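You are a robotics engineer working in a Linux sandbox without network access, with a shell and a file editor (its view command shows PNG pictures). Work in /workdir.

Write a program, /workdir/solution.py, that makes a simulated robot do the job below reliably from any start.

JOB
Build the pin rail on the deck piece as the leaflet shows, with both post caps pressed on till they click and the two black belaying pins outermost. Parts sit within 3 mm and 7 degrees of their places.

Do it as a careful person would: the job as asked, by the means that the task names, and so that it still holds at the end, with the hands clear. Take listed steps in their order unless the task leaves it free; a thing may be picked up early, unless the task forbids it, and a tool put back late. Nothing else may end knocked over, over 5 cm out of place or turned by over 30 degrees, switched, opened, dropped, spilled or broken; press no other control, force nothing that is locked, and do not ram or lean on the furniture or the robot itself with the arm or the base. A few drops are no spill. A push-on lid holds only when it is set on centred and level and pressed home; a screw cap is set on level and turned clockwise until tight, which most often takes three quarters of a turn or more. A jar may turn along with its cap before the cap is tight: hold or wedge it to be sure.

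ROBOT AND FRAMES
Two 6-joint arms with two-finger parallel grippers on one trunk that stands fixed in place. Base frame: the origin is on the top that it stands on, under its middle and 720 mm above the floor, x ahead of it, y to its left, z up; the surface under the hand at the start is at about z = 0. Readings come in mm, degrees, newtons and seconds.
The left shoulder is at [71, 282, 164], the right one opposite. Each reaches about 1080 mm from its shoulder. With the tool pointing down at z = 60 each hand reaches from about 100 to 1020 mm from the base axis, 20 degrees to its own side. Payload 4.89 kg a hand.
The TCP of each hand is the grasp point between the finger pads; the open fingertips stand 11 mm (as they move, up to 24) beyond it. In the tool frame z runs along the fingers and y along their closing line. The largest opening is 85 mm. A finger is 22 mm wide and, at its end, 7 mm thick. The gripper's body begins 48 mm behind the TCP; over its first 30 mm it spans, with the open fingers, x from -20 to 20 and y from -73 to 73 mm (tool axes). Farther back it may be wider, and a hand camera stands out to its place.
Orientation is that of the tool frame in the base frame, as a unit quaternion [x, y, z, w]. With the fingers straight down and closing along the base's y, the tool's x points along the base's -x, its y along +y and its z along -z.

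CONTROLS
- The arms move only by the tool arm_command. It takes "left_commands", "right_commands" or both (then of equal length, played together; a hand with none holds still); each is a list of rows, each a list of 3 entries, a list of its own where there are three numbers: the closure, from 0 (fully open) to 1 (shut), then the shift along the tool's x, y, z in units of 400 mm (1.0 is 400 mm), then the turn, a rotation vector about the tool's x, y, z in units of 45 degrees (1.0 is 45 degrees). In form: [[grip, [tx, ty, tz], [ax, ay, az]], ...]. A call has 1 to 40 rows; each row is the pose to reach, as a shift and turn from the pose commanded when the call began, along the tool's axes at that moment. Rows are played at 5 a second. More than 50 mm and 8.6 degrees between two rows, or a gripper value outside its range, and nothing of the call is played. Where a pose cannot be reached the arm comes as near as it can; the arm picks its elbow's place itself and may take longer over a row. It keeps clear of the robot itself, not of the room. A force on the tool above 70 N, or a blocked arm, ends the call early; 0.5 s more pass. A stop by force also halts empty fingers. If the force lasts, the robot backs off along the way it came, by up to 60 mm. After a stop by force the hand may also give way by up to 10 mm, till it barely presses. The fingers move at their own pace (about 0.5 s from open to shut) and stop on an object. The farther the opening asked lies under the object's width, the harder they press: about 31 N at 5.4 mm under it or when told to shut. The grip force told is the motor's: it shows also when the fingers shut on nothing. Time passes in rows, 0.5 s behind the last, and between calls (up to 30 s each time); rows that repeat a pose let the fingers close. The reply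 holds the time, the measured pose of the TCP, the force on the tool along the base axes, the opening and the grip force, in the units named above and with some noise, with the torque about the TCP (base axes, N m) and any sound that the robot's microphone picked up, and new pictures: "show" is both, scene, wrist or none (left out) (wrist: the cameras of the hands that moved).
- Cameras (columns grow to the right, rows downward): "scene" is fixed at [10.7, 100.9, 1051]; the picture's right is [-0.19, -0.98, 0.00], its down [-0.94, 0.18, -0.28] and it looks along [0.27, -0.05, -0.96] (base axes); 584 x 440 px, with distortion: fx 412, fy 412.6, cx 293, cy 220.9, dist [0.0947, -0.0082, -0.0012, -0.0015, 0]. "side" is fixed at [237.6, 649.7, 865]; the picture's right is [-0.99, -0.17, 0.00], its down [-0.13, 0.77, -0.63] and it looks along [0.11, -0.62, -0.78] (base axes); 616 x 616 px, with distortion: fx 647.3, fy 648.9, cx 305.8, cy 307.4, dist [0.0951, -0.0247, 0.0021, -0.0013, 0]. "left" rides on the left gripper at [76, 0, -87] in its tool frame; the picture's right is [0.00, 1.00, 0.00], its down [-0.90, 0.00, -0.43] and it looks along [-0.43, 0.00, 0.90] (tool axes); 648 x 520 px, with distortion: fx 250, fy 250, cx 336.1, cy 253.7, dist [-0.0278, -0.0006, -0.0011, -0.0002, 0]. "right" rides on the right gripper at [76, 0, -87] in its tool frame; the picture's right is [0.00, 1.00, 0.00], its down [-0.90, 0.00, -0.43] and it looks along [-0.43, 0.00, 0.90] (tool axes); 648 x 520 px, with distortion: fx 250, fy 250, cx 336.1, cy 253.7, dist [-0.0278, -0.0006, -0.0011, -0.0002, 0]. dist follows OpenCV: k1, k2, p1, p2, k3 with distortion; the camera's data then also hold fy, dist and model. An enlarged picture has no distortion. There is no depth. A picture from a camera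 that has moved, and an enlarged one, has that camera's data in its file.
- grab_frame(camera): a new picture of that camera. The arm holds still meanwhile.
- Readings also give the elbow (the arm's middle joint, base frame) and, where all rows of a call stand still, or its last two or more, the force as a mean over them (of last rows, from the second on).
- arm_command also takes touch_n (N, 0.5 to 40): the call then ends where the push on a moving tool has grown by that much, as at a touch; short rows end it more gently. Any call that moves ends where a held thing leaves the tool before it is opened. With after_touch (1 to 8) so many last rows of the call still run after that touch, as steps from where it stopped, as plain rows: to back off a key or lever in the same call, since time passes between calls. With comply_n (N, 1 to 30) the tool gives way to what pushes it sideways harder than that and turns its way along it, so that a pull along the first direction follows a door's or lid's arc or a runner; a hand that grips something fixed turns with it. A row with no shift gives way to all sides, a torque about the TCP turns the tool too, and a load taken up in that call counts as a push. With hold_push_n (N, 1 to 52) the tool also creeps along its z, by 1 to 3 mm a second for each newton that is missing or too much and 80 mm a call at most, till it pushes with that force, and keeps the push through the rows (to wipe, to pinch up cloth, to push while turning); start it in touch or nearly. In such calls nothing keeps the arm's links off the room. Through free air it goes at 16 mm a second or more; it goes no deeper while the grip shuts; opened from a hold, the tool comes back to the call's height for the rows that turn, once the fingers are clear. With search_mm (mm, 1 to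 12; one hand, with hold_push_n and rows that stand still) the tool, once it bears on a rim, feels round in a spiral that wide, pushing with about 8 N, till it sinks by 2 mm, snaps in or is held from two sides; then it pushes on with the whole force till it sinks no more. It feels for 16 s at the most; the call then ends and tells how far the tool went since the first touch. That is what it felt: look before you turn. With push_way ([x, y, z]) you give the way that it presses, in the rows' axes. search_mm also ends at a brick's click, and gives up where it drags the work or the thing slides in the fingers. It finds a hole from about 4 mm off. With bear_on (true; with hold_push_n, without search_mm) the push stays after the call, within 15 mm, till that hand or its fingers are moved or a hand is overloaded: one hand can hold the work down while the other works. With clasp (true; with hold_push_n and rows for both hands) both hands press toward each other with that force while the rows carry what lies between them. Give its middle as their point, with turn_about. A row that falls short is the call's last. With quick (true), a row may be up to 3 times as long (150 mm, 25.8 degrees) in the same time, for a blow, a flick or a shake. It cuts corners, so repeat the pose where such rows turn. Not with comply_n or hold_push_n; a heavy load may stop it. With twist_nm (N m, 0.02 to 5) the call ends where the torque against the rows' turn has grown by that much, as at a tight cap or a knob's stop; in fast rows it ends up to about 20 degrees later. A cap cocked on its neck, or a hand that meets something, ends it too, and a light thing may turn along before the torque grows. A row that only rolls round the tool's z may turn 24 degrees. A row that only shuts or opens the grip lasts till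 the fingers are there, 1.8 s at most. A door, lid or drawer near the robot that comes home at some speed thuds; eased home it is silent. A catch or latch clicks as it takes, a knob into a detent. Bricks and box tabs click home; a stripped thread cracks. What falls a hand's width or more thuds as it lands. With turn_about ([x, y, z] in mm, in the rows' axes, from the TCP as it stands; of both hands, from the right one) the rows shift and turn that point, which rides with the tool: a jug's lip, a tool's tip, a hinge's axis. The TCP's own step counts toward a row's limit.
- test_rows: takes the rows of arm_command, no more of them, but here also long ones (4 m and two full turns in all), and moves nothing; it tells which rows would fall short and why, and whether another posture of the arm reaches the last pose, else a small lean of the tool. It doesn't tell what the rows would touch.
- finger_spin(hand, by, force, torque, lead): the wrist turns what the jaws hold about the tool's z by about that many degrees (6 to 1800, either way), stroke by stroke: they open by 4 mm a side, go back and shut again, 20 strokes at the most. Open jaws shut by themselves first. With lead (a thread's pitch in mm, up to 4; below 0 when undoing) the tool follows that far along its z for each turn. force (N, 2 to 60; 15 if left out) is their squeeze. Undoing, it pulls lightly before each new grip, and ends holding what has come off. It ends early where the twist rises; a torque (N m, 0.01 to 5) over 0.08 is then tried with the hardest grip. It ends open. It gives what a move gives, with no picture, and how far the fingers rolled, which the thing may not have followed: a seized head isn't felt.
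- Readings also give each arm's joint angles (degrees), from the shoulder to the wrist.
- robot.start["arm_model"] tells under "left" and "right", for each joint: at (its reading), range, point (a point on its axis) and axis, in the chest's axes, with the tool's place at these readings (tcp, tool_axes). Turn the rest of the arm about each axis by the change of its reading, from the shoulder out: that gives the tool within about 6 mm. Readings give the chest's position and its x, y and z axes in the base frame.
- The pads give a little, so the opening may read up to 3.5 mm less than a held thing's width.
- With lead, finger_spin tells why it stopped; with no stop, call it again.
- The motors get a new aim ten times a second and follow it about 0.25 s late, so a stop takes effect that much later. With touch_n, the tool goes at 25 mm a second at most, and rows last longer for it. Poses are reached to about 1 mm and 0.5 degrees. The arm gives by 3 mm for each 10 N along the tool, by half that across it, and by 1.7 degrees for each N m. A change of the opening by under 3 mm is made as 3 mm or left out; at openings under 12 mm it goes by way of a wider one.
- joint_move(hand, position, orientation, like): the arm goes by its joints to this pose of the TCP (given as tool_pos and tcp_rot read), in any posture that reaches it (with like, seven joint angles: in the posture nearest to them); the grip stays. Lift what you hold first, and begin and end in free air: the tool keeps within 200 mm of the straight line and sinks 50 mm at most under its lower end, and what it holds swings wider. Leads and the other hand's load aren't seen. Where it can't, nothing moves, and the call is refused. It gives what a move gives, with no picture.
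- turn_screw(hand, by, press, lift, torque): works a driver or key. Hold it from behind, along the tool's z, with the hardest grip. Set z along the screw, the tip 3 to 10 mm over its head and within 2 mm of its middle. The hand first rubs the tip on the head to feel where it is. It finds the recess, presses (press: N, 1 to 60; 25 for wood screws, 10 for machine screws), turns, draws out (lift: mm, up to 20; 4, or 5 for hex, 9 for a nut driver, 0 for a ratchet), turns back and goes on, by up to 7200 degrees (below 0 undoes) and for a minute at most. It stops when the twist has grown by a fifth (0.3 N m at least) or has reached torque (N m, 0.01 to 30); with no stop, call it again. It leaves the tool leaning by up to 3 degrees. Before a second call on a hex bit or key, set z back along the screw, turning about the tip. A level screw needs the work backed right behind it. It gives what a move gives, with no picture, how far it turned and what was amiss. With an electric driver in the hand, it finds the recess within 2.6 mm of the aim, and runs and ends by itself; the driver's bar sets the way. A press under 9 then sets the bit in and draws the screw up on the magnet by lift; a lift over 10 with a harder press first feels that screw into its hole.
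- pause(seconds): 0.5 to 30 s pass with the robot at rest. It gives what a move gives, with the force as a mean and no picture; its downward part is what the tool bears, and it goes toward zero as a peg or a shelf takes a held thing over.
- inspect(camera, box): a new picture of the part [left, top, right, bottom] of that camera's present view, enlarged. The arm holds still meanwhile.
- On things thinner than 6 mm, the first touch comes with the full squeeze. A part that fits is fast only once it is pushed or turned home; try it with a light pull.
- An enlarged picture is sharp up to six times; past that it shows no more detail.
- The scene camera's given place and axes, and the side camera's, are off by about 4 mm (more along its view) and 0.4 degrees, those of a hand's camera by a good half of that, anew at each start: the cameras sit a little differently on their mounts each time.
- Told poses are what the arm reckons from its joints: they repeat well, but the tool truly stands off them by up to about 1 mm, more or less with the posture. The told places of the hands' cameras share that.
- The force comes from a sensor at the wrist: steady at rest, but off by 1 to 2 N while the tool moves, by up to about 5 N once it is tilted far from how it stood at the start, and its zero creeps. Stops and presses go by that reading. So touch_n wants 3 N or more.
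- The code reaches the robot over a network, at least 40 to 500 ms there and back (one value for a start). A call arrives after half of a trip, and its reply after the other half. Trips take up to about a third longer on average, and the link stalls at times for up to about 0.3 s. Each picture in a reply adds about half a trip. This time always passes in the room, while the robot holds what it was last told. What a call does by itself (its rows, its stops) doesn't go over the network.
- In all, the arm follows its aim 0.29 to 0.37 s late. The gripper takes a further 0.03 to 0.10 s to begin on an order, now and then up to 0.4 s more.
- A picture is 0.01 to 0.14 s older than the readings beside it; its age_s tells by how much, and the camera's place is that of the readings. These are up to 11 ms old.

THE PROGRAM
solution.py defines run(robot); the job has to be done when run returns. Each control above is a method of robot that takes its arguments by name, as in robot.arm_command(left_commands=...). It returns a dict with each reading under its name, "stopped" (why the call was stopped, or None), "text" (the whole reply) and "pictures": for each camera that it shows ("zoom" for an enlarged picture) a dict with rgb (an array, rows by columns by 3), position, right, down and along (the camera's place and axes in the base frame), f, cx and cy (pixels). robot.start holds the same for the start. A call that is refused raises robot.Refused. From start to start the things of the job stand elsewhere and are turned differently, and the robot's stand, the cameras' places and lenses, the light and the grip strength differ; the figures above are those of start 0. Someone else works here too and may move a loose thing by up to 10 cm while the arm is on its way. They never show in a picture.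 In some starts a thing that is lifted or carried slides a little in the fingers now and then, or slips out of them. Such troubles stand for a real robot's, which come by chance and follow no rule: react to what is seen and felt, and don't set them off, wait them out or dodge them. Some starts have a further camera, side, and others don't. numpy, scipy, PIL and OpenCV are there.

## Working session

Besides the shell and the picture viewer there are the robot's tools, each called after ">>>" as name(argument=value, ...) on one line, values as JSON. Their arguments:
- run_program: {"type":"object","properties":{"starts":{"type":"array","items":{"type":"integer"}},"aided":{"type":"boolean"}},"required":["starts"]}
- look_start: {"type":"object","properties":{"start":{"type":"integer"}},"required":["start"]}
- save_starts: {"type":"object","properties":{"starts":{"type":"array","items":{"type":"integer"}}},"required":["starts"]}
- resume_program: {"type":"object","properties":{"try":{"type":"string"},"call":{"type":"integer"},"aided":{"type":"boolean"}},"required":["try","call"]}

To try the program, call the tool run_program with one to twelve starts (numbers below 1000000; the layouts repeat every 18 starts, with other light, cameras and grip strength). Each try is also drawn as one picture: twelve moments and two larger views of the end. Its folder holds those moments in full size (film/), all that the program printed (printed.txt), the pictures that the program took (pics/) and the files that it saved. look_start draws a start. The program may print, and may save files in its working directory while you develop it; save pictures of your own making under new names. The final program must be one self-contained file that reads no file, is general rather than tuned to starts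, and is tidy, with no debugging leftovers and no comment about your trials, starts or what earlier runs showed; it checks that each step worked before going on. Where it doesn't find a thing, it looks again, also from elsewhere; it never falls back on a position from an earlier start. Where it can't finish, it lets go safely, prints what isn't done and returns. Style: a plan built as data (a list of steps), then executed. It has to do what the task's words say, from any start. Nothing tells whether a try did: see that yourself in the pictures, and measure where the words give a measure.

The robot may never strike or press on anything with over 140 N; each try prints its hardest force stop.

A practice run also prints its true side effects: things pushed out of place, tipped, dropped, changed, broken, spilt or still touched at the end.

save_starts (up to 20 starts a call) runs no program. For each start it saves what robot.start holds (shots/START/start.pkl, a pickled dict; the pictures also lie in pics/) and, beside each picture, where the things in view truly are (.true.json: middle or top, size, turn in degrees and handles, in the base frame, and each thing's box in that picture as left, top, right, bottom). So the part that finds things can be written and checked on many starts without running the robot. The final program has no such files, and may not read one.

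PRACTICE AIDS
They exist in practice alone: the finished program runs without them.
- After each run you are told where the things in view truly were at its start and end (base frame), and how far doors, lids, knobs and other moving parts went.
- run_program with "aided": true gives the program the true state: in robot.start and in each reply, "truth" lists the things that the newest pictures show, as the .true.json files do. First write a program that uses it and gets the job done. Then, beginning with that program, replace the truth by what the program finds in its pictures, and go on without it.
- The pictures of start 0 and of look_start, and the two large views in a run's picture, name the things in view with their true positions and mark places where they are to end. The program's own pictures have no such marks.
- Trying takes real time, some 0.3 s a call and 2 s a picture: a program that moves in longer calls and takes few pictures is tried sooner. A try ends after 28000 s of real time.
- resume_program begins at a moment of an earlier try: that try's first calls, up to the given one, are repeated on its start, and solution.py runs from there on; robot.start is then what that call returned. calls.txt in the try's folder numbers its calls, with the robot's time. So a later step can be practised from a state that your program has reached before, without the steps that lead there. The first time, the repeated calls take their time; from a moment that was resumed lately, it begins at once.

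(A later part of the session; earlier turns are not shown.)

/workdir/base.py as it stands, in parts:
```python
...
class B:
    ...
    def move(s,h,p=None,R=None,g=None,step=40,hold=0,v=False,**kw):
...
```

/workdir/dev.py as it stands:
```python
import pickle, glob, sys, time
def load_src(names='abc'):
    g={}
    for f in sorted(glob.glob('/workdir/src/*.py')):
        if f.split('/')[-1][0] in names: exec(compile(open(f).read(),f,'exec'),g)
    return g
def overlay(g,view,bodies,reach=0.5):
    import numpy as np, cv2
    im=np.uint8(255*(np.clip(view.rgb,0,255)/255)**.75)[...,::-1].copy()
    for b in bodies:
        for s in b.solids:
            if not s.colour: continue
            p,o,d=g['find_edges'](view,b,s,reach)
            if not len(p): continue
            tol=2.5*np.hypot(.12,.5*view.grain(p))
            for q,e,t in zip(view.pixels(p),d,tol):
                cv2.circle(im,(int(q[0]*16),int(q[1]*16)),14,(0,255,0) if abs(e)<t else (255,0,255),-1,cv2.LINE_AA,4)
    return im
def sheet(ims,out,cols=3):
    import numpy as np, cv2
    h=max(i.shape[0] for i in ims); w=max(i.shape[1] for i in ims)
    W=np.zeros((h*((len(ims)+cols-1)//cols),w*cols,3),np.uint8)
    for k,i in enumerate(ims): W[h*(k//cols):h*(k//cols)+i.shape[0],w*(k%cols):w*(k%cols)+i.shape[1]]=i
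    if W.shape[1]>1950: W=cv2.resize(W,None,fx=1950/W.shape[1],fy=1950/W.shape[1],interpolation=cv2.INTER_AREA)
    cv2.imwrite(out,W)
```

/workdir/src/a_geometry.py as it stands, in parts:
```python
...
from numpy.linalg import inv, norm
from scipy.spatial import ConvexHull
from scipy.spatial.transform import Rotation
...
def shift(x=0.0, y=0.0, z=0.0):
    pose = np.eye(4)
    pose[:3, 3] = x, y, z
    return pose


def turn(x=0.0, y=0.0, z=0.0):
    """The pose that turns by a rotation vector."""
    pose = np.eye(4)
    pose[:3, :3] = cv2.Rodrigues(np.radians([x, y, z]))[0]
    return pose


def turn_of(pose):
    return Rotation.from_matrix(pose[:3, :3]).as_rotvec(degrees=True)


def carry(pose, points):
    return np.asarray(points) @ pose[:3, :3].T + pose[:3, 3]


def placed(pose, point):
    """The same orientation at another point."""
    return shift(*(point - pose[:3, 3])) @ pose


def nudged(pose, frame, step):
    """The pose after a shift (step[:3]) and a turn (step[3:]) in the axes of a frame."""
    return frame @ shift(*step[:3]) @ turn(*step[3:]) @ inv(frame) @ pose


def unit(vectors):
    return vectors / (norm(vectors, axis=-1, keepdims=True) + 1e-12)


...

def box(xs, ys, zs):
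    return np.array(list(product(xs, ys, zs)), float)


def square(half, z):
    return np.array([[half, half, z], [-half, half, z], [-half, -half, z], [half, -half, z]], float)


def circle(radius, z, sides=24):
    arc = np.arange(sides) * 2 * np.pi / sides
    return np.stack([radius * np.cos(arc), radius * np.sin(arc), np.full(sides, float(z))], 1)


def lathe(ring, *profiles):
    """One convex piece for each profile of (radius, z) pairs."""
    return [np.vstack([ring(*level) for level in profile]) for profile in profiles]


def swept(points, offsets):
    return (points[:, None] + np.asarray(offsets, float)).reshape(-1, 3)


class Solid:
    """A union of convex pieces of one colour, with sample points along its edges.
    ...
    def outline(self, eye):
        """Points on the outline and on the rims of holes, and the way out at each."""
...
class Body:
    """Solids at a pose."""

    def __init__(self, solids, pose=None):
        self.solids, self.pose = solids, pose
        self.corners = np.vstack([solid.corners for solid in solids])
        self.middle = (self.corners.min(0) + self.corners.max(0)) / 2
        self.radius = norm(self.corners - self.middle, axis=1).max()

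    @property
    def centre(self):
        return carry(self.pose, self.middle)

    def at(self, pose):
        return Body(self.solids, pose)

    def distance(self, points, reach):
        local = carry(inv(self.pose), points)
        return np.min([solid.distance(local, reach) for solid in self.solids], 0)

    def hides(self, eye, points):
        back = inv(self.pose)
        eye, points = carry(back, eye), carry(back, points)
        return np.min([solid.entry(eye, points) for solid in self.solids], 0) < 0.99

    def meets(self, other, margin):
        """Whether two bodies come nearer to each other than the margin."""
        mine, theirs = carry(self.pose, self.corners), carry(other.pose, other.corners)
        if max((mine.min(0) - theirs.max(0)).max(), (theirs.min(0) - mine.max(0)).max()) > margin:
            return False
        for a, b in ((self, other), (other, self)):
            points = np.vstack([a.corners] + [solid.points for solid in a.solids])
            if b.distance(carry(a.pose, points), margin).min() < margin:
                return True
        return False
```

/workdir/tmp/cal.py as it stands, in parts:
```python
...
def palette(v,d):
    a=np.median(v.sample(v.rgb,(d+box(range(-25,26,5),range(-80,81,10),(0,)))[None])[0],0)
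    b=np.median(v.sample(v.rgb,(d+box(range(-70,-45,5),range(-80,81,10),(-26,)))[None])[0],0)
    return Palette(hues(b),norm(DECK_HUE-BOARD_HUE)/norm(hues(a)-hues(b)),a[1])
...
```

View /workdir/tmp/m1.png

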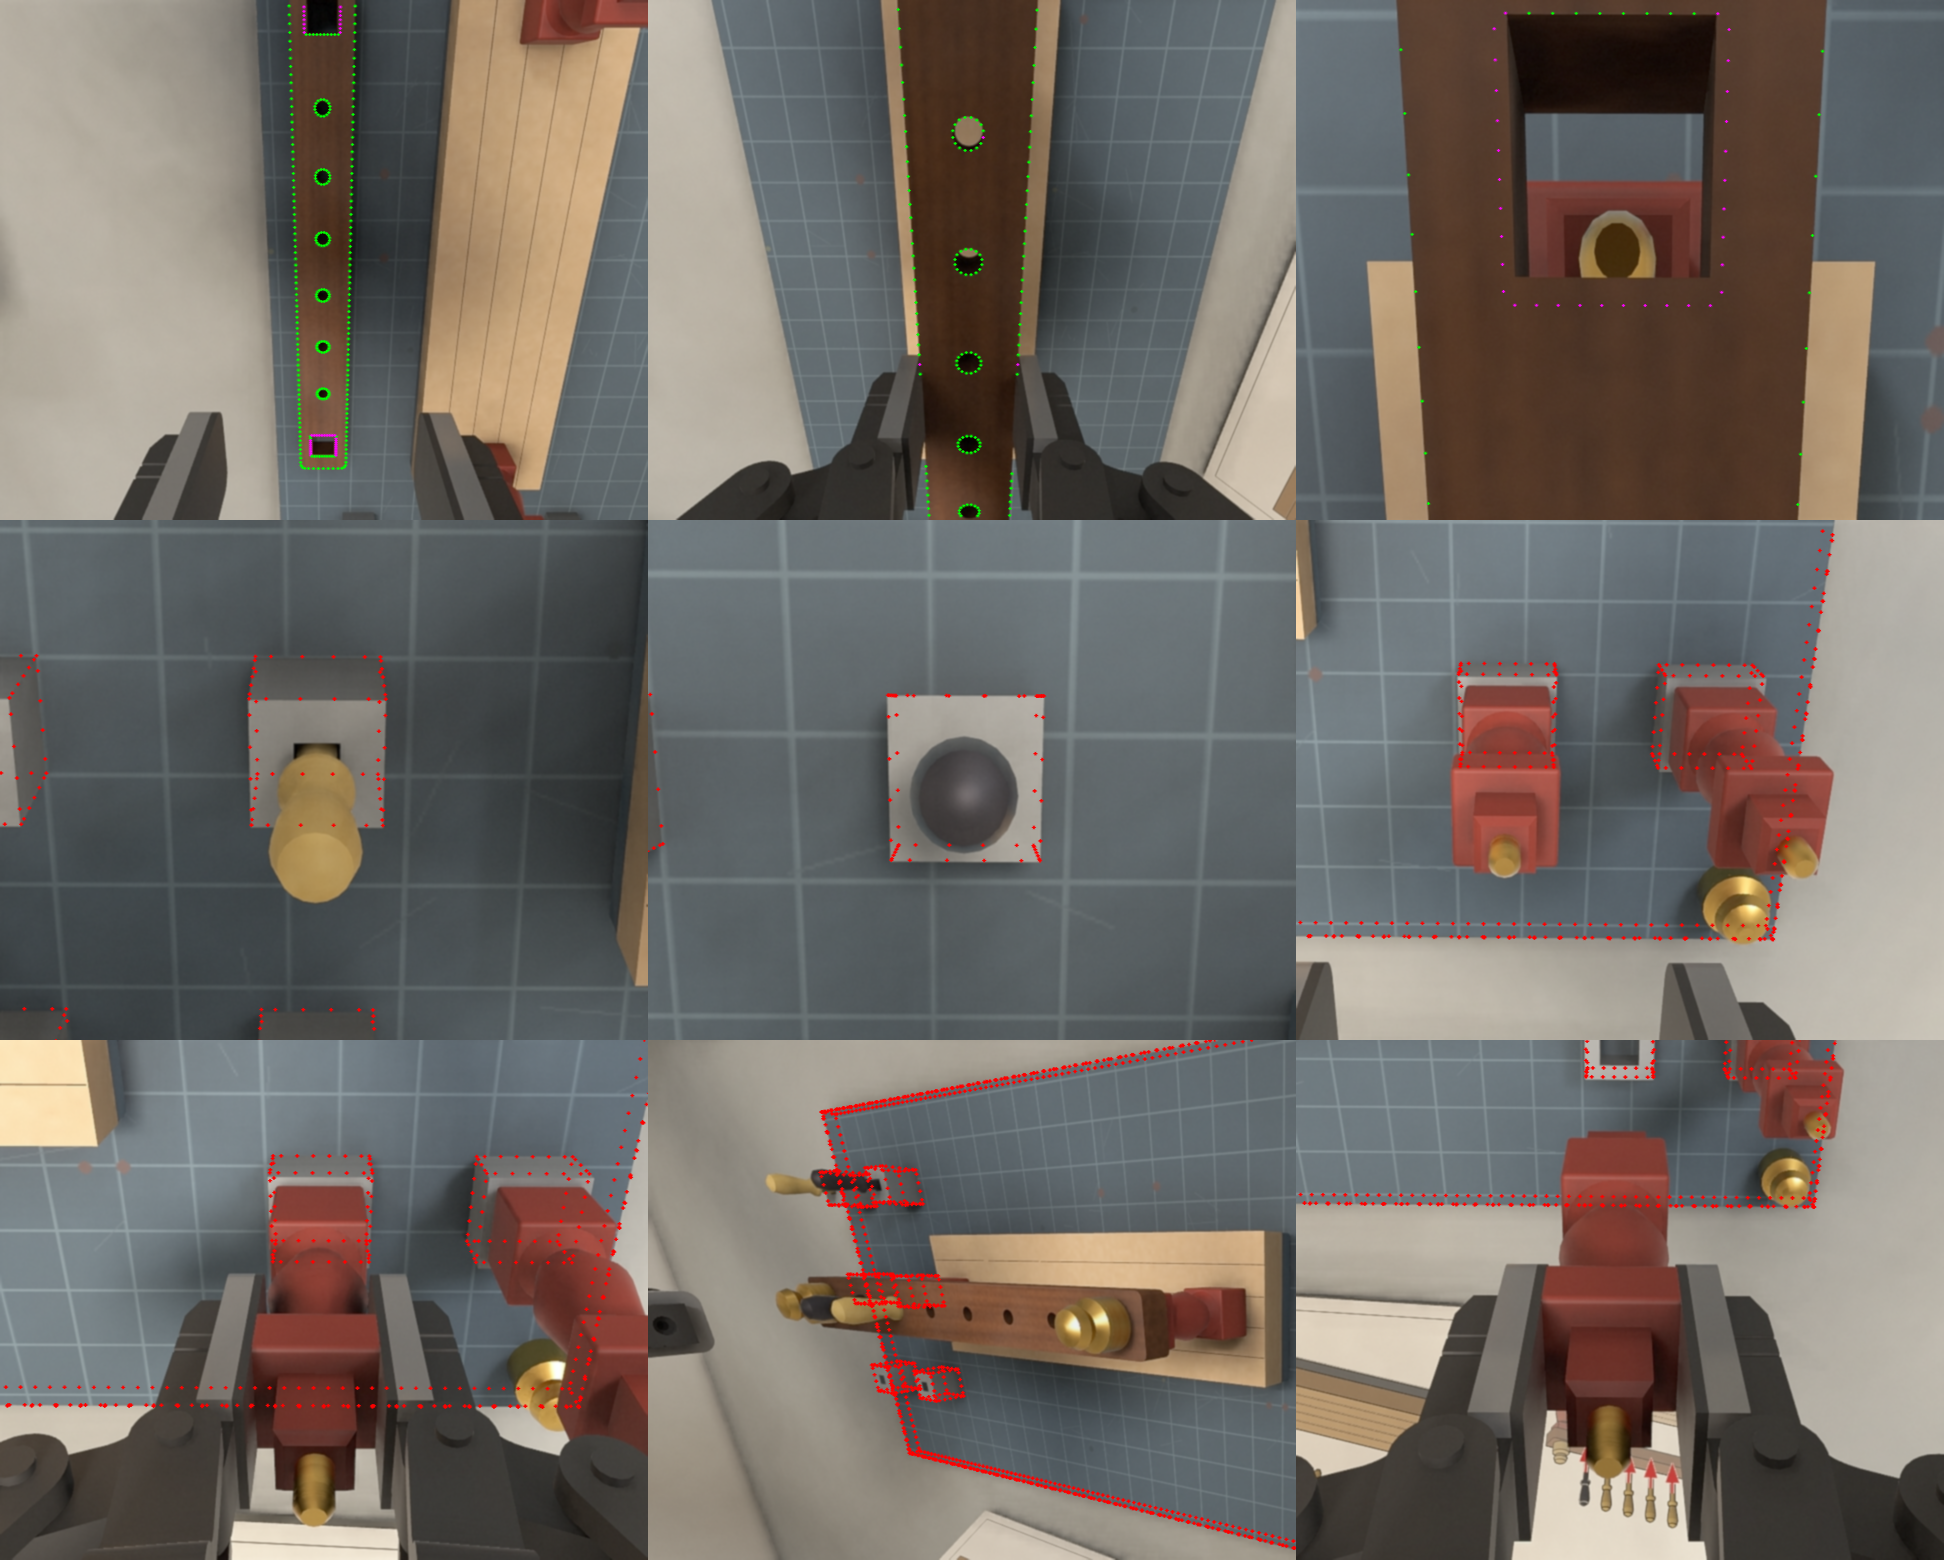

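```bash
cd /workdir && python3 - <<'EOF'
s=open('src/a_geometry.py').read()
s=s.replace("from scipy.spatial import ConvexHull","from scipy.optimize import minimize\nfrom scipy.spatial import ConvexHull")
s=s.replace('''def nudged(''','''def raised(pose, height):
    return shift(z=height) @ pose


def nudged(''')
s=s.replace('''def box(xs''','''def apart(a, b):
    """The distance and the angle between two poses."""
    return norm(a[:3, 3] - b[:3, 3]), norm(turn_of(inv(a) @ b))


def box(xs''')
s=s.replace('''    def at(self, pose):''','''    @property
    def extent(self):
        return carry(self.pose, self.corners)

    def at(self, pose):''')
s=s.replace("mine, theirs = carry(self.pose, self.corners), carry(other.pose, other.corners)","mine, theirs = self.extent, other.extent")
s=s.replace('''    """Solids at a pose."""

    def __init__(self, solids, pose=None):
        self.solids, self.pose = solids, pose''','''    """Solids at a pose; a part of the kit also has a kind."""

    def __init__(self, solids, pose=np.eye(4), kind=None):
        self.solids, self.pose, self.kind = solids, pose, kind''').replace("return Body(self.solids, pose)","return Body(self.solids, pose, self.kind)")
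open('src/a_geometry.py','w').write(s)
EOF
cat > src/b_models.py <<'EOF'
# ---------------------------------------------------------------- the kit and the robot

BOARD_TOP = 9.0
DECK_ON_BOARD = shift(x=-10, z=26)
MORTISES = (-104, 104)
PIN_HOLES = (-70, -42, -14, 14, 42, 70)
POST_HOLDERS = [(50, 175), (50, 230)]
PIN_HOLDERS = list(product((-75, -10, 55), (-175, -230)))
CAP_HEIGHT = 24.4


def block(half, low, high, bevel=0.6):
    """A square block with eased edges."""
    inner = (bevel - half, half - bevel)
    return swept(box(inner, inner, (low + bevel, high - bevel)),
                 np.vstack([np.eye(3), -np.eye(3)]) * bevel)


def post_solids():
    blocks = [block(11, 15, 36), block(11, 70, 80)]
    tenons = lathe(square, [(5.5, 0), (7, 1.5), (7, 15)], [(6, 80), (6, 92.5), (4.5, 94)])
    turning = lathe(circle, [(10, 36), (7, 40)], [(7, 40), (10.5, 50), (7, 66)], [(7, 66), (10, 70)])
    stud = lathe(circle, [(3, 94), (3, 100.5), (1.8, 102.2)])
    return [Solid(blocks + tenons + turning, "red"), Solid(stud, "brass", 0.8)]


def rail_solids():
    """The rail lies along z; its holes run along x."""
    faces = [turn(y=90), turn(y=-90)]
    bar = carry(faces[0], swept(box((-117, 117), (-10, 10), (-7, 7)), circle(3, 0, 12)))
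    holes = [square(6.35, 7) + (at, 0, 0) for at in MORTISES]
    holes += [circle(3.3, 7, 16) + (at, 0, 0) for at in PIN_HOLES]
    return [Solid([bar], "brown", 3, [carry(face, ring) for face in faces for ring in holes])]


def cap_solids():
    return [Solid(lathe(circle, [(10, 0), (10, 12), (6, 14.4)],
                        [(6, 14.4), (8, 18.4), (6.5, 22.4), (2, CAP_HEIGHT)]), "brass")]


def pin_solids(colour):
    return [Solid(lathe(circle, [(1.4, 0), (3, 3), (3, 32)], [(5.5, 32), (5.5, 34), (3.8, 37)],
                        [(3.8, 37), (6, 53), (4.8, 59), (1.8, 61)]), colour)]


# A kind of part has its long axis along z.
#   width: between the fingers       spins: turns about z that leave it the same
#   ends: turns that leave it the same end for end
#   grips: where along z it may be held, and depth: how far from the fingertips
#   entry: how far above its seat it first touches, and slack: how far it may be let go above it
#   push: the force in N that ends its descent        holders: where the board may keep it
Kind = namedtuple("Kind", "name solids width spins ends grips depth entry slack push holders")
ROUND = range(0, 360, 30)
POST = Kind("post", post_solids(), 22, (0, 90, 180, 270), (0,), (75,), 19, 15, 2, 12, POST_HOLDERS)
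RAIL = Kind("rail", rail_solids(), 26, (0, 180), (0, 180), (0, 12, -12, 25, -25, 38, -38, 55, -55),
            5, 22, 2, 8, [])
CAP = Kind("cap", cap_solids(), 20, ROUND, (0,), (6, 9), 4, 8, 4, 6, [])
WOODEN_PIN = Kind("wooden pin", pin_solids("yellow"), 12, ROUND, (0,), (52,), 15, 32, 15, 5,
                  PIN_HOLDERS)
BLACK_PIN = WOODEN_PIN._replace(name="black pin", solids=pin_solids("black"))

BOARD = [Solid([box((-125, 125), (-260, 260), (-0.5, 0))], "blue", 8),
         Solid([box((-125, 125), (-260, 260), (-BOARD_TOP, -0.5))]
               + [swept(square(13, 0), [(x, y, 0), (x, y, 12)]) for x, y in POST_HOLDERS]
               + [swept(square(10, 0), [(x, y, 0), (x, y, 22)]) for x, y in PIN_HOLDERS], None, 5)]
DECK = [Solid([box((-35, 35), (-125, 125), (-16, 0))], "tan", 3,
              [square(7.2, 0) + (0, at, 0) for at in MORTISES]),
        Solid([box((-35, 35), (-125, 125), (-26, -16))], None, 5)]
SHEET = np.array([[-96, -210, 3], [-96, 210, 3], [93, 210, 265], [93, -210, 265]], float)
LEAFLET = [Solid([np.vstack([SHEET, box((-96, 97), (-210, 210), (0,))])], None, 10)]
TRUNK = [Solid(lathe(circle, [(52, 0), (52, 80)])
               + [box((-100, 78), (-32, 32), (75, 115)),
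                  swept(square(22, 0), [(-12, 0, 110), (-130, 0, 620)])], None, 8)]

OPEN = 85
DOWN = turn(y=180)
LINK_RADIUS = 60
RIGHT_WALL = -515


def room(front):
    """The bench top, and the nearest that the walls of its corner can be."""
    across, along, high = (-900, 900), (-400, 1200), (0, 900)
    return [Body([Solid([slab], None, 400)]) for slab in (
        box(along, across, (-200, 0)), box((front, front + 400), across, high),
        box(along, (RIGHT_WALL - 400, RIGHT_WALL), high))]


def fingertip(gap):
    """How far the fingertips stand beyond the TCP at an opening."""
    return np.sqrt(57.15 ** 2 - (gap / 2 - 5.2) ** 2) - 32.8


def pads(gap):
    """The two finger plates as they look, with their rounded tips."""
    tip, rounding = fingertip(gap), carry(turn(x=90), circle(5, 0))
    faces = (gap / 2, gap / 2 + 6.5)
    plate = np.vstack([swept(box((-6, 6), faces, (tip - 5,)), rounding),
                       box((-11, 11), faces, (tip - 37.5,))])
    return [Solid([plate, plate * (1, -1, 1)], "finger", 1.0)]


@lru_cache(maxsize=None)
def gripper(gap):
    """The room that the hand takes up: the finger plates, and the rest."""
    tip, y = fingertip(gap), gap / 2
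    plate = box((-11, 11), (y, y + 7), (tip - 38, tip))
    finger = [box((-9, 9), (y + 6, y + 14), (tip - 40, tip - 5)),
              np.vstack([box((-20, 20), (y + 2, y + 14), (tip - 37,)),
                         box((-20, 20), (y + 31,), (tip - 42,)),
                         box((-20, 20), (8, 62 + y / 4), (tip - 84, tip - 102))])]
    rest = [box((-20, 20), (-20, 20), (-85, -48)), box((-58, 0), (-19, 19), (-124, -83)),
            np.vstack([circle(40, -78, 12), circle(40, -170, 12)]),
            box((38, 101), (-17, 17), (-130, -85))]
    return [Solid([plate, plate * (1, -1, 1)], None, 2.5),
            Solid(finger + [piece * (1, -1, 1) for piece in finger] + rest, None, 5)]


EOF
cat > src/c_vision.py <<'EOF'
# ---------------------------------------------------------------- seeing

# A colour is a test on log(red / green), log(green / blue) and brightness beside the picture's.
COLOURS = {
    "blue": lambda u, v, light: u + 0.5 * v < -0.07,
    "tan": lambda u, v, light: (u > 0.1) & (u < 0.4) & (v > 0.2) & (v < 0.6) & (light > 0.35),
    "red": lambda u, v, light: (u > 0.4) & (u > 2.1 * v),
    "brown": lambda u, v, light: (u > 0.27) & (u > 0.95 * v + 0.03) & (u < 3.2 * v),
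    "brass": lambda u, v, light: (v > 1.6 * u + 0.24) | (v > np.maximum(0.62, 1.4 * u)),
    "yellow": lambda u, v, light: (v > 0.42) & (v > 1.5 * u + 0.14) & (v < 1.0) & (u > 0.05),
    "black": lambda u, v, light: ((light < 0.5) & (u > -0.06) & (u < 0.33)
                                  & (v < 0.5 * u + 0.01)) | (light < 0.1),
    "finger": lambda u, v, light: (light < 0.7) & (abs(u - 0.07) < 0.14) & (v < 0.2),
}
LOOKALIKE = {"red": "brown", "brown": "red", "brass": "yellow", "yellow": "brass", "black": "black"}
BOARD_HUE = np.array([-0.15, -0.09])
DECK_HUE = np.array([0.21, 0.31])
CELL = 4
FINE = (1.5, 1, 0.5, 0.5)
WIDE = (4, 3) + FINE
FOUND = 0.55

Palette = namedtuple("Palette", "board gain")
Blob = namedtuple("Blob", "likeness spot seeds")


class Freedom:
    """How far things that move as one may be off: shifts and turns in the axes of a frame."""

    def __init__(self, frame, *spread):
        self.frame, self.spread = frame, np.array(spread, float)


def hues(rgb):
    logs = np.log(rgb + 4.0)
    return logs[..., :2] - logs[..., 1:]


def camera_pose(picture):
    pose = shift(*picture["position"])
    axes = np.transpose([picture[key] for key in ("right", "down", "along")])
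    pose[:3, :3] = Rotation.from_matrix(axes).as_matrix()
    return pose


def lens_matrix(picture):
    return np.array([[picture["f"], 0, picture["cx"] - 0.5],
                     [0, picture.get("fy", picture["f"]), picture["cy"] - 0.5], [0, 0, 1]])


class View:
    """A picture without distortion, its camera, and the bodies that may block its sight."""

    def __init__(self, picture, mount=np.eye(4), palette=None, blockers=()):
        self.palette, self.blockers = palette, list(blockers)
        self.pose = camera_pose(picture) @ mount
        self.lens = lens_matrix(picture)
        rgb = np.float32(picture["rgb"])
        if picture.get("dist") is not None:
            rgb = cv2.undistort(rgb, self.lens, np.asarray(picture["dist"], float))
        self.rgb = cv2.GaussianBlur(rgb, (0, 0), 0.8)
        self.size = np.array(rgb.shape[1::-1])
        self.masks = {}

    @property
    def eye(self):
        return self.pose[:3, 3]

    def pixels(self, points):
        seen = (points - self.eye) @ self.pose[:3, :3] @ self.lens.T
        return seen[..., :2] / np.maximum(seen[..., 2:], 1.0)

    def on_level(self, pixels, height):
        rays = np.insert(np.float64(pixels), 2, 1, -1) @ inv(self.lens).T @ self.pose[:3, :3].T
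        return self.eye + rays * (height - self.eye[2]) / np.minimum(rays[..., 2:], -1e-3)

    def grain(self, points):
        """The width of a pixel at each point."""
        return np.maximum((points - self.eye) @ self.pose[:3, 2], 1.0) / self.lens[0, 0]

    def sample(self, image, points):
        pixels = np.float32(self.pixels(points))
        return cv2.remap(image, pixels, None, cv2.INTER_LINEAR, borderMode=cv2.BORDER_REPLICATE)

    def shows(self, points, body=None):
        """Which points lie in the picture with nothing but the given body before them."""
        pixels = self.pixels(points)
        shown = ((pixels > 4) & (pixels < self.size - 5)).all(1)
        rays = unit(points - self.eye)
        for blocker in self.blockers:
            near = shown & (norm(np.cross(rays, blocker.centre - self.eye), axis=1) < blocker.radius)
            if blocker is not body and near.any():
                shown[near] = ~blocker.hides(self.eye, points[near])
        return shown

    def read_palette(self, deck):
        """Takes this camera's colour cast from the deck and the board beside it."""
        along = range(-80, 81, 10)
        patches = box(range(-24, 25, 4), along, (0,)), box((-80, -65, 65, 80), along, (-26,))
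        samples = []
        for points in (carry(deck.pose, patch) for patch in patches):
            samples.append(np.median(self.sample(self.rgb, points[None, self.shows(points)])[0], 0))
        tan, blue = hues(np.array(samples))
        self.palette = Palette(blue, norm(DECK_HUE - BOARD_HUE) / norm(tan - blue))
        return self.palette

    def mask(self, colour):
        if colour not in self.masks:
            hue = (hues(self.rgb) - self.palette.board) * self.palette.gain + BOARD_HUE
            light = self.rgb[..., 1] / np.percentile(self.rgb[::8, ::8, 1], 85)
            self.masks[colour] = np.float32(COLOURS[colour](hue[..., 0], hue[..., 1], light))
        return self.masks[colour]

    def cells(self, height):
        """Where the middles of the coarse picture's cells meet a level."""
        columns, rows = (np.arange(count) * CELL + (CELL - 1) / 2 for count in self.size // CELL)
        return self.on_level(np.stack(np.meshgrid(columns, rows), -1), height)

    def silhouette(self, solid, pose):
        canvas = np.zeros(self.size[::-1] // CELL, np.uint8)
        corners = carry(pose, solid.corners)
        if ((corners - self.eye) @ self.pose[:3, 2]).min() > 1:
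            pixels = np.int32(np.clip((self.pixels(corners) + 0.5) / CELL - 0.5, -3e3, 3e3) * 16)
            for piece in np.split(pixels, solid.splits):
                cv2.fillConvexPoly(canvas, cv2.convexHull(piece), 1, cv2.LINE_8, 4)
        return canvas > 0

    def evidence(self, body):
        """A coarse picture: 1 where it has a body's colour, -1 where not, 0 where it can't tell."""
        colour = body.solids[0].colour
        cells = self.cells(min(body.centre[2], self.eye[2] - 10))
        whole = self.mask(colour)[:cells.shape[0] * CELL, :cells.shape[1] * CELL]
        votes = 2 * cv2.resize(whole, cells.shape[1::-1], interpolation=cv2.INTER_AREA) - 1
        for other in self.blockers:
            for solid in other.solids:
                if other is not body and solid.colour in (colour, LOOKALIKE[colour]):
                    taken = cv2.dilate(np.uint8(self.silhouette(solid, other.pose)), None)
                    votes[(taken > 0) & (votes > 0)] = 0
        return votes * self.shows(cells.reshape(-1, 3), body).reshape(votes.shape)


def find_edges(view, body, solid, reach):
    """Outline points of a solid, the way out at each, and how far out the picture has its edge.

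    The distance is NaN where the picture shows no edge within reach.
    """
    points, out, rim = solid.outline(carry(inv(body.pose), view.eye))
    points, out = carry(body.pose, points), out @ body.pose[:3, :3].T
    keep = view.shows(points + 0.5 * out, body) & ~(rim & (reach > max(FINE)))
    others = [other for other in body.solids if other is not solid]
    if others and keep.any():
        keep[keep] = ~Body(others, body.pose).hides(view.eye, (points + 0.3 * out)[keep])
    points, out, rim = points[keep], out[keep], rim[keep]
    if len(points) == 0:
        return points, out, np.zeros(0)
    grain = view.grain(points)
    count = int(np.clip(reach / np.median(grain), 3, 30)) + 3
    ticks = np.arange(-count, count + 1)
    pitch = np.maximum(grain, reach / 30)
    across = points[:, None] + (pitch[:, None] * ticks)[..., None] * out[:, None]
    rgb = view.sample(view.rgb, across)
    member = view.sample(view.mask(solid.colour), across)
    slope = norm(np.gradient(rgb, axis=1), axis=2)
    strength = slope / (rgb.mean(2) + 25)
    before, after = np.roll(slope, 1, 1), np.roll(slope, -1, 1)
    inside = (np.roll(member, 2, 1) + np.roll(member, 3, 1)) / 2
    outside = (np.roll(member, -2, 1) + np.roll(member, -3, 1)) / 2 * ~rim[:, None]
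    merit = (np.minimum(strength, 0.12) * (0.15 + inside) * (1.3 - outside)
             * np.exp(-(ticks / count) ** 2) * (abs(ticks) <= count - 3)
             * ((slope >= before) & (slope > after) & (strength > 0.04)))
    best = np.arange(len(points)), merit.argmax(1)
    peak = (after - before)[best] / (2 * (2 * slope - before - after)[best] + 1e-9)
    return points, out, np.where(merit[best] > 0, (ticks[best[1]] + peak) * pitch, np.nan)


def levers(frame, points, out):
    """How far each point moves along its direction for a step in a frame."""
    moments = np.radians(np.cross(points - frame[:3, 3], out))
    return np.hstack([out @ frame[:3, :3], moments @ frame[:3, :3]])


def fit(sights, free, reaches=WIDE):
    """Moves bodies and cameras until the outlines lie on the edges in the pictures.

    Sights are (view, body) pairs; free gives the freedom of each body or view that may move.
    Returns the share of the visible outline that then lies on an edge.
    """
    starts = {thing: thing.pose for thing in free}
    slots = {freedom: slice(6 * k, 6 * k + 6)
             for k, freedom in enumerate(dict.fromkeys(free.values()))}
    stiffness = 1 / np.concatenate([freedom.spread for freedom in slots]) ** 2
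    state = np.zeros(len(stiffness))
    for reach in reaches:
        rows, gaps, grains = [], [], []
        for view, body in sights:
            for solid in (solid for solid in body.solids if solid.colour):
                points, out, gap = find_edges(view, body, solid, reach)
                row = np.zeros((len(points), len(state)))
                for thing, sign in ((body, 1), (view, -1)):
                    if thing in free:
                        row[:, slots[free[thing]]] = sign * levers(free[thing].frame, points, out)
                rows.append(row)
                gaps.append(gap)
                grains.append(view.grain(points))
        rows, gaps = np.vstack(rows), np.concatenate(gaps)
        noise = np.hypot(0.12, 0.5 * np.concatenate(grains))
        found, gaps = np.isfinite(gaps), np.nan_to_num(gaps)
        step = np.zeros(len(state))
        for slack in (1, 0.5, 0.25, 0.1, 0.1):
            misses = (gaps - rows @ step) / np.maximum(noise, slack * reach)
            weighted = rows.T * found / (1 + misses ** 2) / (2 * noise) ** 2
            step = np.linalg.solve(weighted @ rows + np.diag(stiffness),
                                   weighted @ gaps - stiffness * state)
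        state += step
        for thing, start in starts.items():
            thing.pose = nudged(start, free[thing].frame, state[slots[free[thing]]])
    return (found & (abs(gaps - rows @ step) < 2.5 * noise)).sum() / max(len(gaps), 15)


def filled(views, body):
    """The share of what should be seen of a body that has its colour."""
    solid = body.solids[0]
    points = carry(body.pose, solid.points * (0.7, 0.7, 1))
    samples = np.concatenate([view.sample(view.mask(solid.colour), points[None])[0]
                              [view.shows(points, body)] for view in views])
    return samples.sum() / max(len(samples), 15)


def match(views, body, freedom, reaches=WIDE):
    """Fits a body to the pictures and tells how well they bear it out, from 0 to 1."""
    poses = [view.pose for view in views]
    play = {view: Freedom(shift(*body.centre), 0.4, 0.4, 0.4, 0.1, 0.1, 0.1) for view in views[1:]}
    share = fit([(view, body) for view in views], {body: freedom, **play}, reaches)
    share *= min(1, filled(views, body) / 0.5)
    for view, pose in zip(views, poses):
        view.pose = pose
    return share


def overlap(evidence, body, pose):
    return sum(votes[view.silhouette(body.solids[0], pose)].sum() for view, votes in evidence.items())


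def cover(evidence, body, freedom):
    """Moves a body until its silhouettes cover its colour as well as they can."""
    def moved(step):
        return nudged(body.pose, freedom.frame, step * freedom.spread)

    scale = sum(view.silhouette(body.solids[0], body.pose).sum() for view in evidence) + 1
    for size in (1.0, -0.4):
        simplex = np.vstack([np.zeros(6), size * np.eye(6)])
        best = minimize(lambda step: 0.001 * step @ step - overlap(evidence, body, moved(step)) / scale,
                        simplex[0], method="Nelder-Mead",
                        options={"initial_simplex": simplex, "maxfev": 120})
        body.pose = moved(best.x)


def track(view, body, freedom):
    """Finds a body near where it is thought to be, and tells how sure that is."""
    start = body.pose
    first = match([view], body, freedom), body.pose
    if first[0] > 0.85:
        return first[0]
    body.pose = start
    cover({view: view.evidence(body)}, body, freedom)
    second = match([view], body, freedom, FINE) - 0.05, body.pose
    sureness, body.pose = max(first, second, key=lambda result: result[0])
    return sureness


def blobs(view, kind, height=20):
    """Patches that may be a part of this kind, each with the ways in which it may rest there."""
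    part = Body(kind.solids, kind=kind)
    part.pose = shift(z=height - part.middle[2])
    votes, cells = view.evidence(part), view.cells(height)
    count, labels = cv2.connectedComponents(cv2.dilate(np.uint8(votes > 0), None))
    side = kind.width * np.ptp(part.corners[:, 2])
    for label in range(1, count):
        patch = (labels == label) & (votes > 0)
        spot = cells[patch].mean(0)
        if 0.12 < patch.sum() * (CELL * view.grain(spot)) ** 2 / side < 2.5:
            x, y = np.linalg.eigh(np.cov(cells[patch][:, :2].T))[1][:, 1]
            seeds = [turn(z=np.degrees(np.arctan2(y, x)) + more) @ turn(y=90)
                     for more in range(0, 360, 45)]
            seeds = [seed @ shift(*-part.middle) for seed in [np.eye(4)] + seeds]
            best = max(overlap({view: votes}, part, shift(*spot) @ seed) for seed in seeds)
            yield Blob(best / patch.sum(), spot, seeds)


def locate(views, kind, near):
    """The part of this kind that two pictures show near a point, or None."""
    meetings = []
    for one, two in product(*(blobs(view, kind, near[2]) for view in views)):
        a, b = unit(one.spot - views[0].eye), unit(two.spot - views[1].eye)
        along, _, miss = np.linalg.solve(np.transpose([a, -b, unit(np.cross(a, b))]),
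                                         two.spot - one.spot)
        spot = one.spot + along * a
        if -30 < spot[2] < 160:
            meetings.append((abs(miss) + 0.1 * norm(spot - near), spot, one.seeds))
    for _, spot, seeds in sorted(meetings, key=lambda meeting: meeting[0])[:3]:
        upright, *lying = (shift(*spot) @ seed for seed in seeds)
        part = Body(kind.solids, upright, kind)
        evidence = {view: view.evidence(part) for view in views}
        lying.sort(key=lambda pose: -overlap(evidence, part, pose))
        results = []
        for part.pose, lean in [(upright, 1)] + [(pose, 8) for pose in lying[:3]]:
            cover(evidence, part, Freedom(placed(part.pose, spot), 4, 4, 4, lean, lean, 1))
            rough = part.pose
            for spin in (0,) if kind.spins is ROUND else range(0, kind.spins[1], 15):
                part.pose = rough @ turn(z=spin)
                frame = placed(part.pose, part.centre)
                sureness = match(views, part, Freedom(frame, 3, 3, 3, lean / 2, lean / 2, 6))
                if sureness > FOUND:
                    results.append((sureness ** 2 * overlap(evidence, part, part.pose), part.pose))
        if results:
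            return part.at(max(results, key=lambda result: result[0])[1])
    return None


def find_board(view):
    """The board's pose: a blue field with the tan deck on it, as seen from above."""
    grid = box(range(-100, 900, 5), range(-600, 600, 5), (BOARD_TOP,)).reshape(200, -1, 3)
    redness = hues(view.sample(view.rgb, grid))[..., 0]
    redness = np.clip(redness - np.median(redness[20:140, 30:-30]), -0.12, 0.12)
    patch = box(range(-290, 291, 5), range(-290, 291, 5), (0,)).reshape(117, 117, 3)
    results = []
    for yaw in range(-90, 90, 3):
        x, y = abs(carry(turn(z=-yaw), patch)[..., :2]).transpose(2, 0, 1)
        template = np.float32(3.0 * ((x < 35) & (y < 125)) - ((x < 125) & (y < 260)))
        _, score, _, (column, row) = cv2.minMaxLoc(cv2.filter2D(redness, -1, template))
        results.append((score, shift(*grid[row, column]) @ turn(z=yaw)))
    return max(results, key=lambda result: result[0])[1]


def find_leaflet(view, board):
    """The leaflet's pose: where a sheet of its size is brighter than what lies round it."""
    ends = np.roll(SHEET, -1, 0)
    rim = np.concatenate(np.linspace(SHEET, ends, 18)[1:-1])
    inward = np.tile(unit(np.roll(ends - SHEET, -1, 0)), (16, 1)) * 4
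    tones = np.log(view.rgb.sum(2) + 30)
    spots = box(range(180, 420, 4), range(-240, 241, 4), (0,)) + (*board.pose[:2, 3], 0)
    results = []
    for yaw in np.arange(-21, 22, 1.5):
        inner, outer = (view.sample(tones, spots[:, None] + carry(turn(z=yaw), rim + side * inward))
                        for side in (1, -1))
        scores = np.clip(inner - outer, -0.03, 0.12).mean(1)
        results.append((scores.max(), shift(*spots[scores.argmax()]) @ turn(z=yaw)))
    return max(results, key=lambda result: result[0])


EOF
cat > tmp/t_scene.py <<'EOF'
import sys; sys.path.insert(0,'/workdir')
from dev import *
import json,os
g=load_src(); globals().update(g)
np.set_printoptions(precision=1,suppress=True,linewidth=200)
for s in sorted(map(int,os.listdir('shots'))):
    st=pickle.load(open(f'shots/{s}/start.pkl','rb')); tr={t['name']:t for t in json.load(open(f'shots/{s}/pics/000_scene.true.json'))['things']}
    t=time.time(); v=View(st['pictures']['scene']); B=find_board(v); res=[]
    for flip in(0,180):
        board=Body(BOARD,B@turn(z=flip)); deck=Body(DECK,board.pose@DECK_ON_BOARD); v.read_palette(deck); f=Freedom(board.pose,10,10,.1,.1,.1,3)
        q=fit([(v,board),(v,deck)],{board:f,deck:f},(15,10,5,2)); res.append((q,board))
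    (q,board),(q2,_)=res
    sc,Lf=find_leaflet(v,board); l=tr['pin rail leaflet']
    print(s,st['pictures']['scene']['rgb'].shape,st['pictures']['left']['rgb'].shape,st['pictures']['left']['f'],tr['pin rail board']['centre'][:2],f'{q:.2f} {q2:.2f}',board.pose[:2,3]-tr['pin rail board']['centre'][:2],turn_of(board.pose)[2:],f'leaf {sc:.3f}',Lf[:2,3]-l['centre'][:2],turn_of(Lf)[2:]-l['yaw']-90,f'{time.time()-t:.1f}s')
EOF
python3 tmp/t_scene.py
```

```text
0 (440, 584, 3) (520, 648, 3) 250.0 [340.0, 0.0] 0.97 0.62 [0.8 2.1] [-0.2] leaf 0.102 [-32.2   2.1] [0.] 1.0s
1 (440, 584, 3) (520, 648, 3) 250.0 [340.0, -50.0] 0.83 0.60 [ 2.3 10.9] [0.4] leaf 0.095 [-26.7  11.9] [-3.] 1.0s
2 (440, 584, 3) (520, 648, 3) 250.0 [340.0, -50.0] 0.85 0.59 [7.8 3. ] [0.3] leaf 0.086 [-31.2   3. ] [-1.] 1.0s
3 (440, 584, 3) (520, 648, 3) 250.0 [240.0, 0.0] 0.99 0.58 [ 2.6 -1.8] [-0.2] leaf 0.075 [-0.4 -2.8] [-0.5] 1.1sTraceback (most recent call last):
  File "/workdir/tmp/t_scene.py", line 14, in <module>
    print(s,st['pictures']['scene']['rgb'].shape,st['pictures']['left']['rgb'].shape,st['pictures']['left']['f'],tr['pin rail board']['centre'][:2],f'{q:.2f} {q2:.2f}',board.pose[:2,3]-tr['pin rail board']['centre'][:2],turn_of(board.pose)[2:],f'leaf {sc:.3f}',Lf[:2,3]-l['centre'][:2],turn_of(Lf)[2:]-l['yaw']-90,f'{time.time()-t:.1f}s')
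                                                                                                                 ~~^^^^^^^^^^^^^^^^^^
KeyError: 'pin rail board'
```

```bash
cd /workdir && cat > tmp/t_scene.py <<'EOF'
import sys; sys.path.insert(0,'/workdir')
from dev import *
import json,os
g=load_src(); globals().update(g)
np.set_printoptions(precision=1,suppress=True,linewidth=200); ims=[]
for s in sorted(map(int,os.listdir('shots'))):
    st=pickle.load(open(f'shots/{s}/start.pkl','rb')); tr={t['name']:t for f in glob.glob(f'shots/{s}/pics/*.true.json') for t in json.load(open(f))['things']}
    bc=np.array(tr['deck piece']['centre'][:2])+(10,0)
    t=time.time(); v=View(st['pictures']['scene']); B=find_board(v); res=[]
    for flip in(0,180):
        board=Body(BOARD,B@turn(z=flip)); deck=Body(DECK,board.pose@DECK_ON_BOARD); v.read_palette(deck); f=Freedom(board.pose,10,10,.1,.1,.1,3)
        q=fit([(v,board),(v,deck)],{board:f,deck:f},(15,10,5,2)); res.append((q,board))
    (q,board),(q2,_)=res
    sc,Lf=find_leaflet(v,board); l=tr['pin rail leaflet']
    print(s,st['pictures']['left']['rgb'].shape,st['pictures']['left']['f'],bc,f'{q:.2f} {q2:.2f}',board.pose[:2,3]-bc,turn_of(board.pose)[2:],f'leaf {sc:.3f}',Lf[:2,3]-l['centre'][:2]-(board.pose[:2,3]-bc),turn_of(Lf)[2:]-l['yaw']-90,l['size'],f'{time.time()-t:.1f}s')
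    if s<6:
        im=cv2.resize(overlay(g,v,[]),None,fx=3,fy=3,interpolation=cv2.INTER_CUBIC)
        for P,c in((Lf,(0,0,255)),(shift(*(l['centre'][:2]+board.pose[:2,3]-bc))@turn(z=l['yaw']+90),(0,255,0))):
            px=v.pixels(carry(P,SHEET))*3+1; cv2.polylines(im,[np.int32(px)],True,c,1)
        c=px.mean(0).astype(int); ims.append(im[max(0,c[1]-300):c[1]+300,max(0,c[0]-350):c[0]+350])
sheet(ims,'tmp/m1.png')
EOF
python3 tmp/t_scene.py
```

```text
0 (520, 648, 3) 250.0 [340.   0.] 0.97 0.62 [0.8 2.1] [-0.2] leaf 0.102 [-33.   0.] [0.] [420.0, 193.0, 265.0] 1.1s
1 (520, 648, 3) 250.0 [340. -50.] 0.83 0.60 [ 2.3 10.9] [0.4] leaf 0.095 [-29.   1.] [-3.] [420.0, 193.0, 265.0] 1.0s
2 (520, 648, 3) 250.0 [340. -50.] 0.85 0.59 [7.8 3. ] [0.3] leaf 0.086 [-39.   0.] [-1.] [420.0, 193.0, 265.0] 1.1s
3 (520, 648, 3) 250.0 [240.   0.] 0.99 0.58 [ 2.6 -1.8] [-0.2] leaf 0.075 [-3. -1.] [-0.5] [420.0, 193.0, 265.0] 1.1s
4 (520, 648, 3) 250.0 [340.   0.] 0.79 0.54 [-0.4  2.7] [-0.1] leaf 0.077 [-41.   6.] [0.] [420.0, 193.0, 265.0] 1.1s
5 (520, 648, 3) 250.0 [340. -50.] 0.78 0.64 [-5.4  1.4] [0.3] leaf 0.081 [-33.  -2.] [-1.5] [420.0, 193.0, 265.0] 1.1s
6 (520, 648, 3) 250.0 [340.   0.] 0.93 0.51 [-10.4   2.8] [-0.1] leaf 0.083 [-37.   0.] [1.] [420.0, 193.0, 265.0] 1.1s
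7 (520, 648, 3) 250.0 [340. 100.] 0.97 0.60 [-7.9  2.5] [0.2] leaf 0.084 [-48.  -1.] [-1.5] [420.0, 193.0, 265.0] 1.1s
8 (520, 648, 3) 250.0 [340.   0.] 0.95 0.58 [-3. -4.] [-0.2] leaf 0.075 [-40.   1.] [-0.5] [420.0, 193.0, 265.0] 1.1s
9 (520, 648, 3) 250.0 [340.   0.] 0.98 0.44 [-0.6 -1.2] [-0.2] leaf 0.068 [-40.  -3.] [0.5] [420.0, 193.0, 265.0] 1.1s
10 (520, 648, 3) 250.0 [340. 100.] 0.82 0.43 [17.4 -3.3] [-0.2] leaf 0.069 [-56.  -9.] [1.5] [420.0, 193.0, 265.0] 1.1s
11 (520, 648, 3) 250.0 [340.   0.] 0.99 0.58 [-2.1  4.6] [-0.2] leaf 0.078 [-36.  -2.] [-2.] [420.0, 193.0, 265.0] 1.1s
12 (520, 648, 3) 250.0 [290. -50.] 0.93 0.58 [-3.1 -4.3] [0.] leaf 0.080 [-5.  2.] [0.] [420.0, 193.0, 265.0] 1.1sTraceback (most recent call last):
  File "/workdir/tmp/t_scene.py", line 8, in <module>
    bc=np.array(tr['deck piece']['centre'][:2])+(10,0)
                ~~^^^^^^^^^^^^^^
KeyError: 'deck piece'
```

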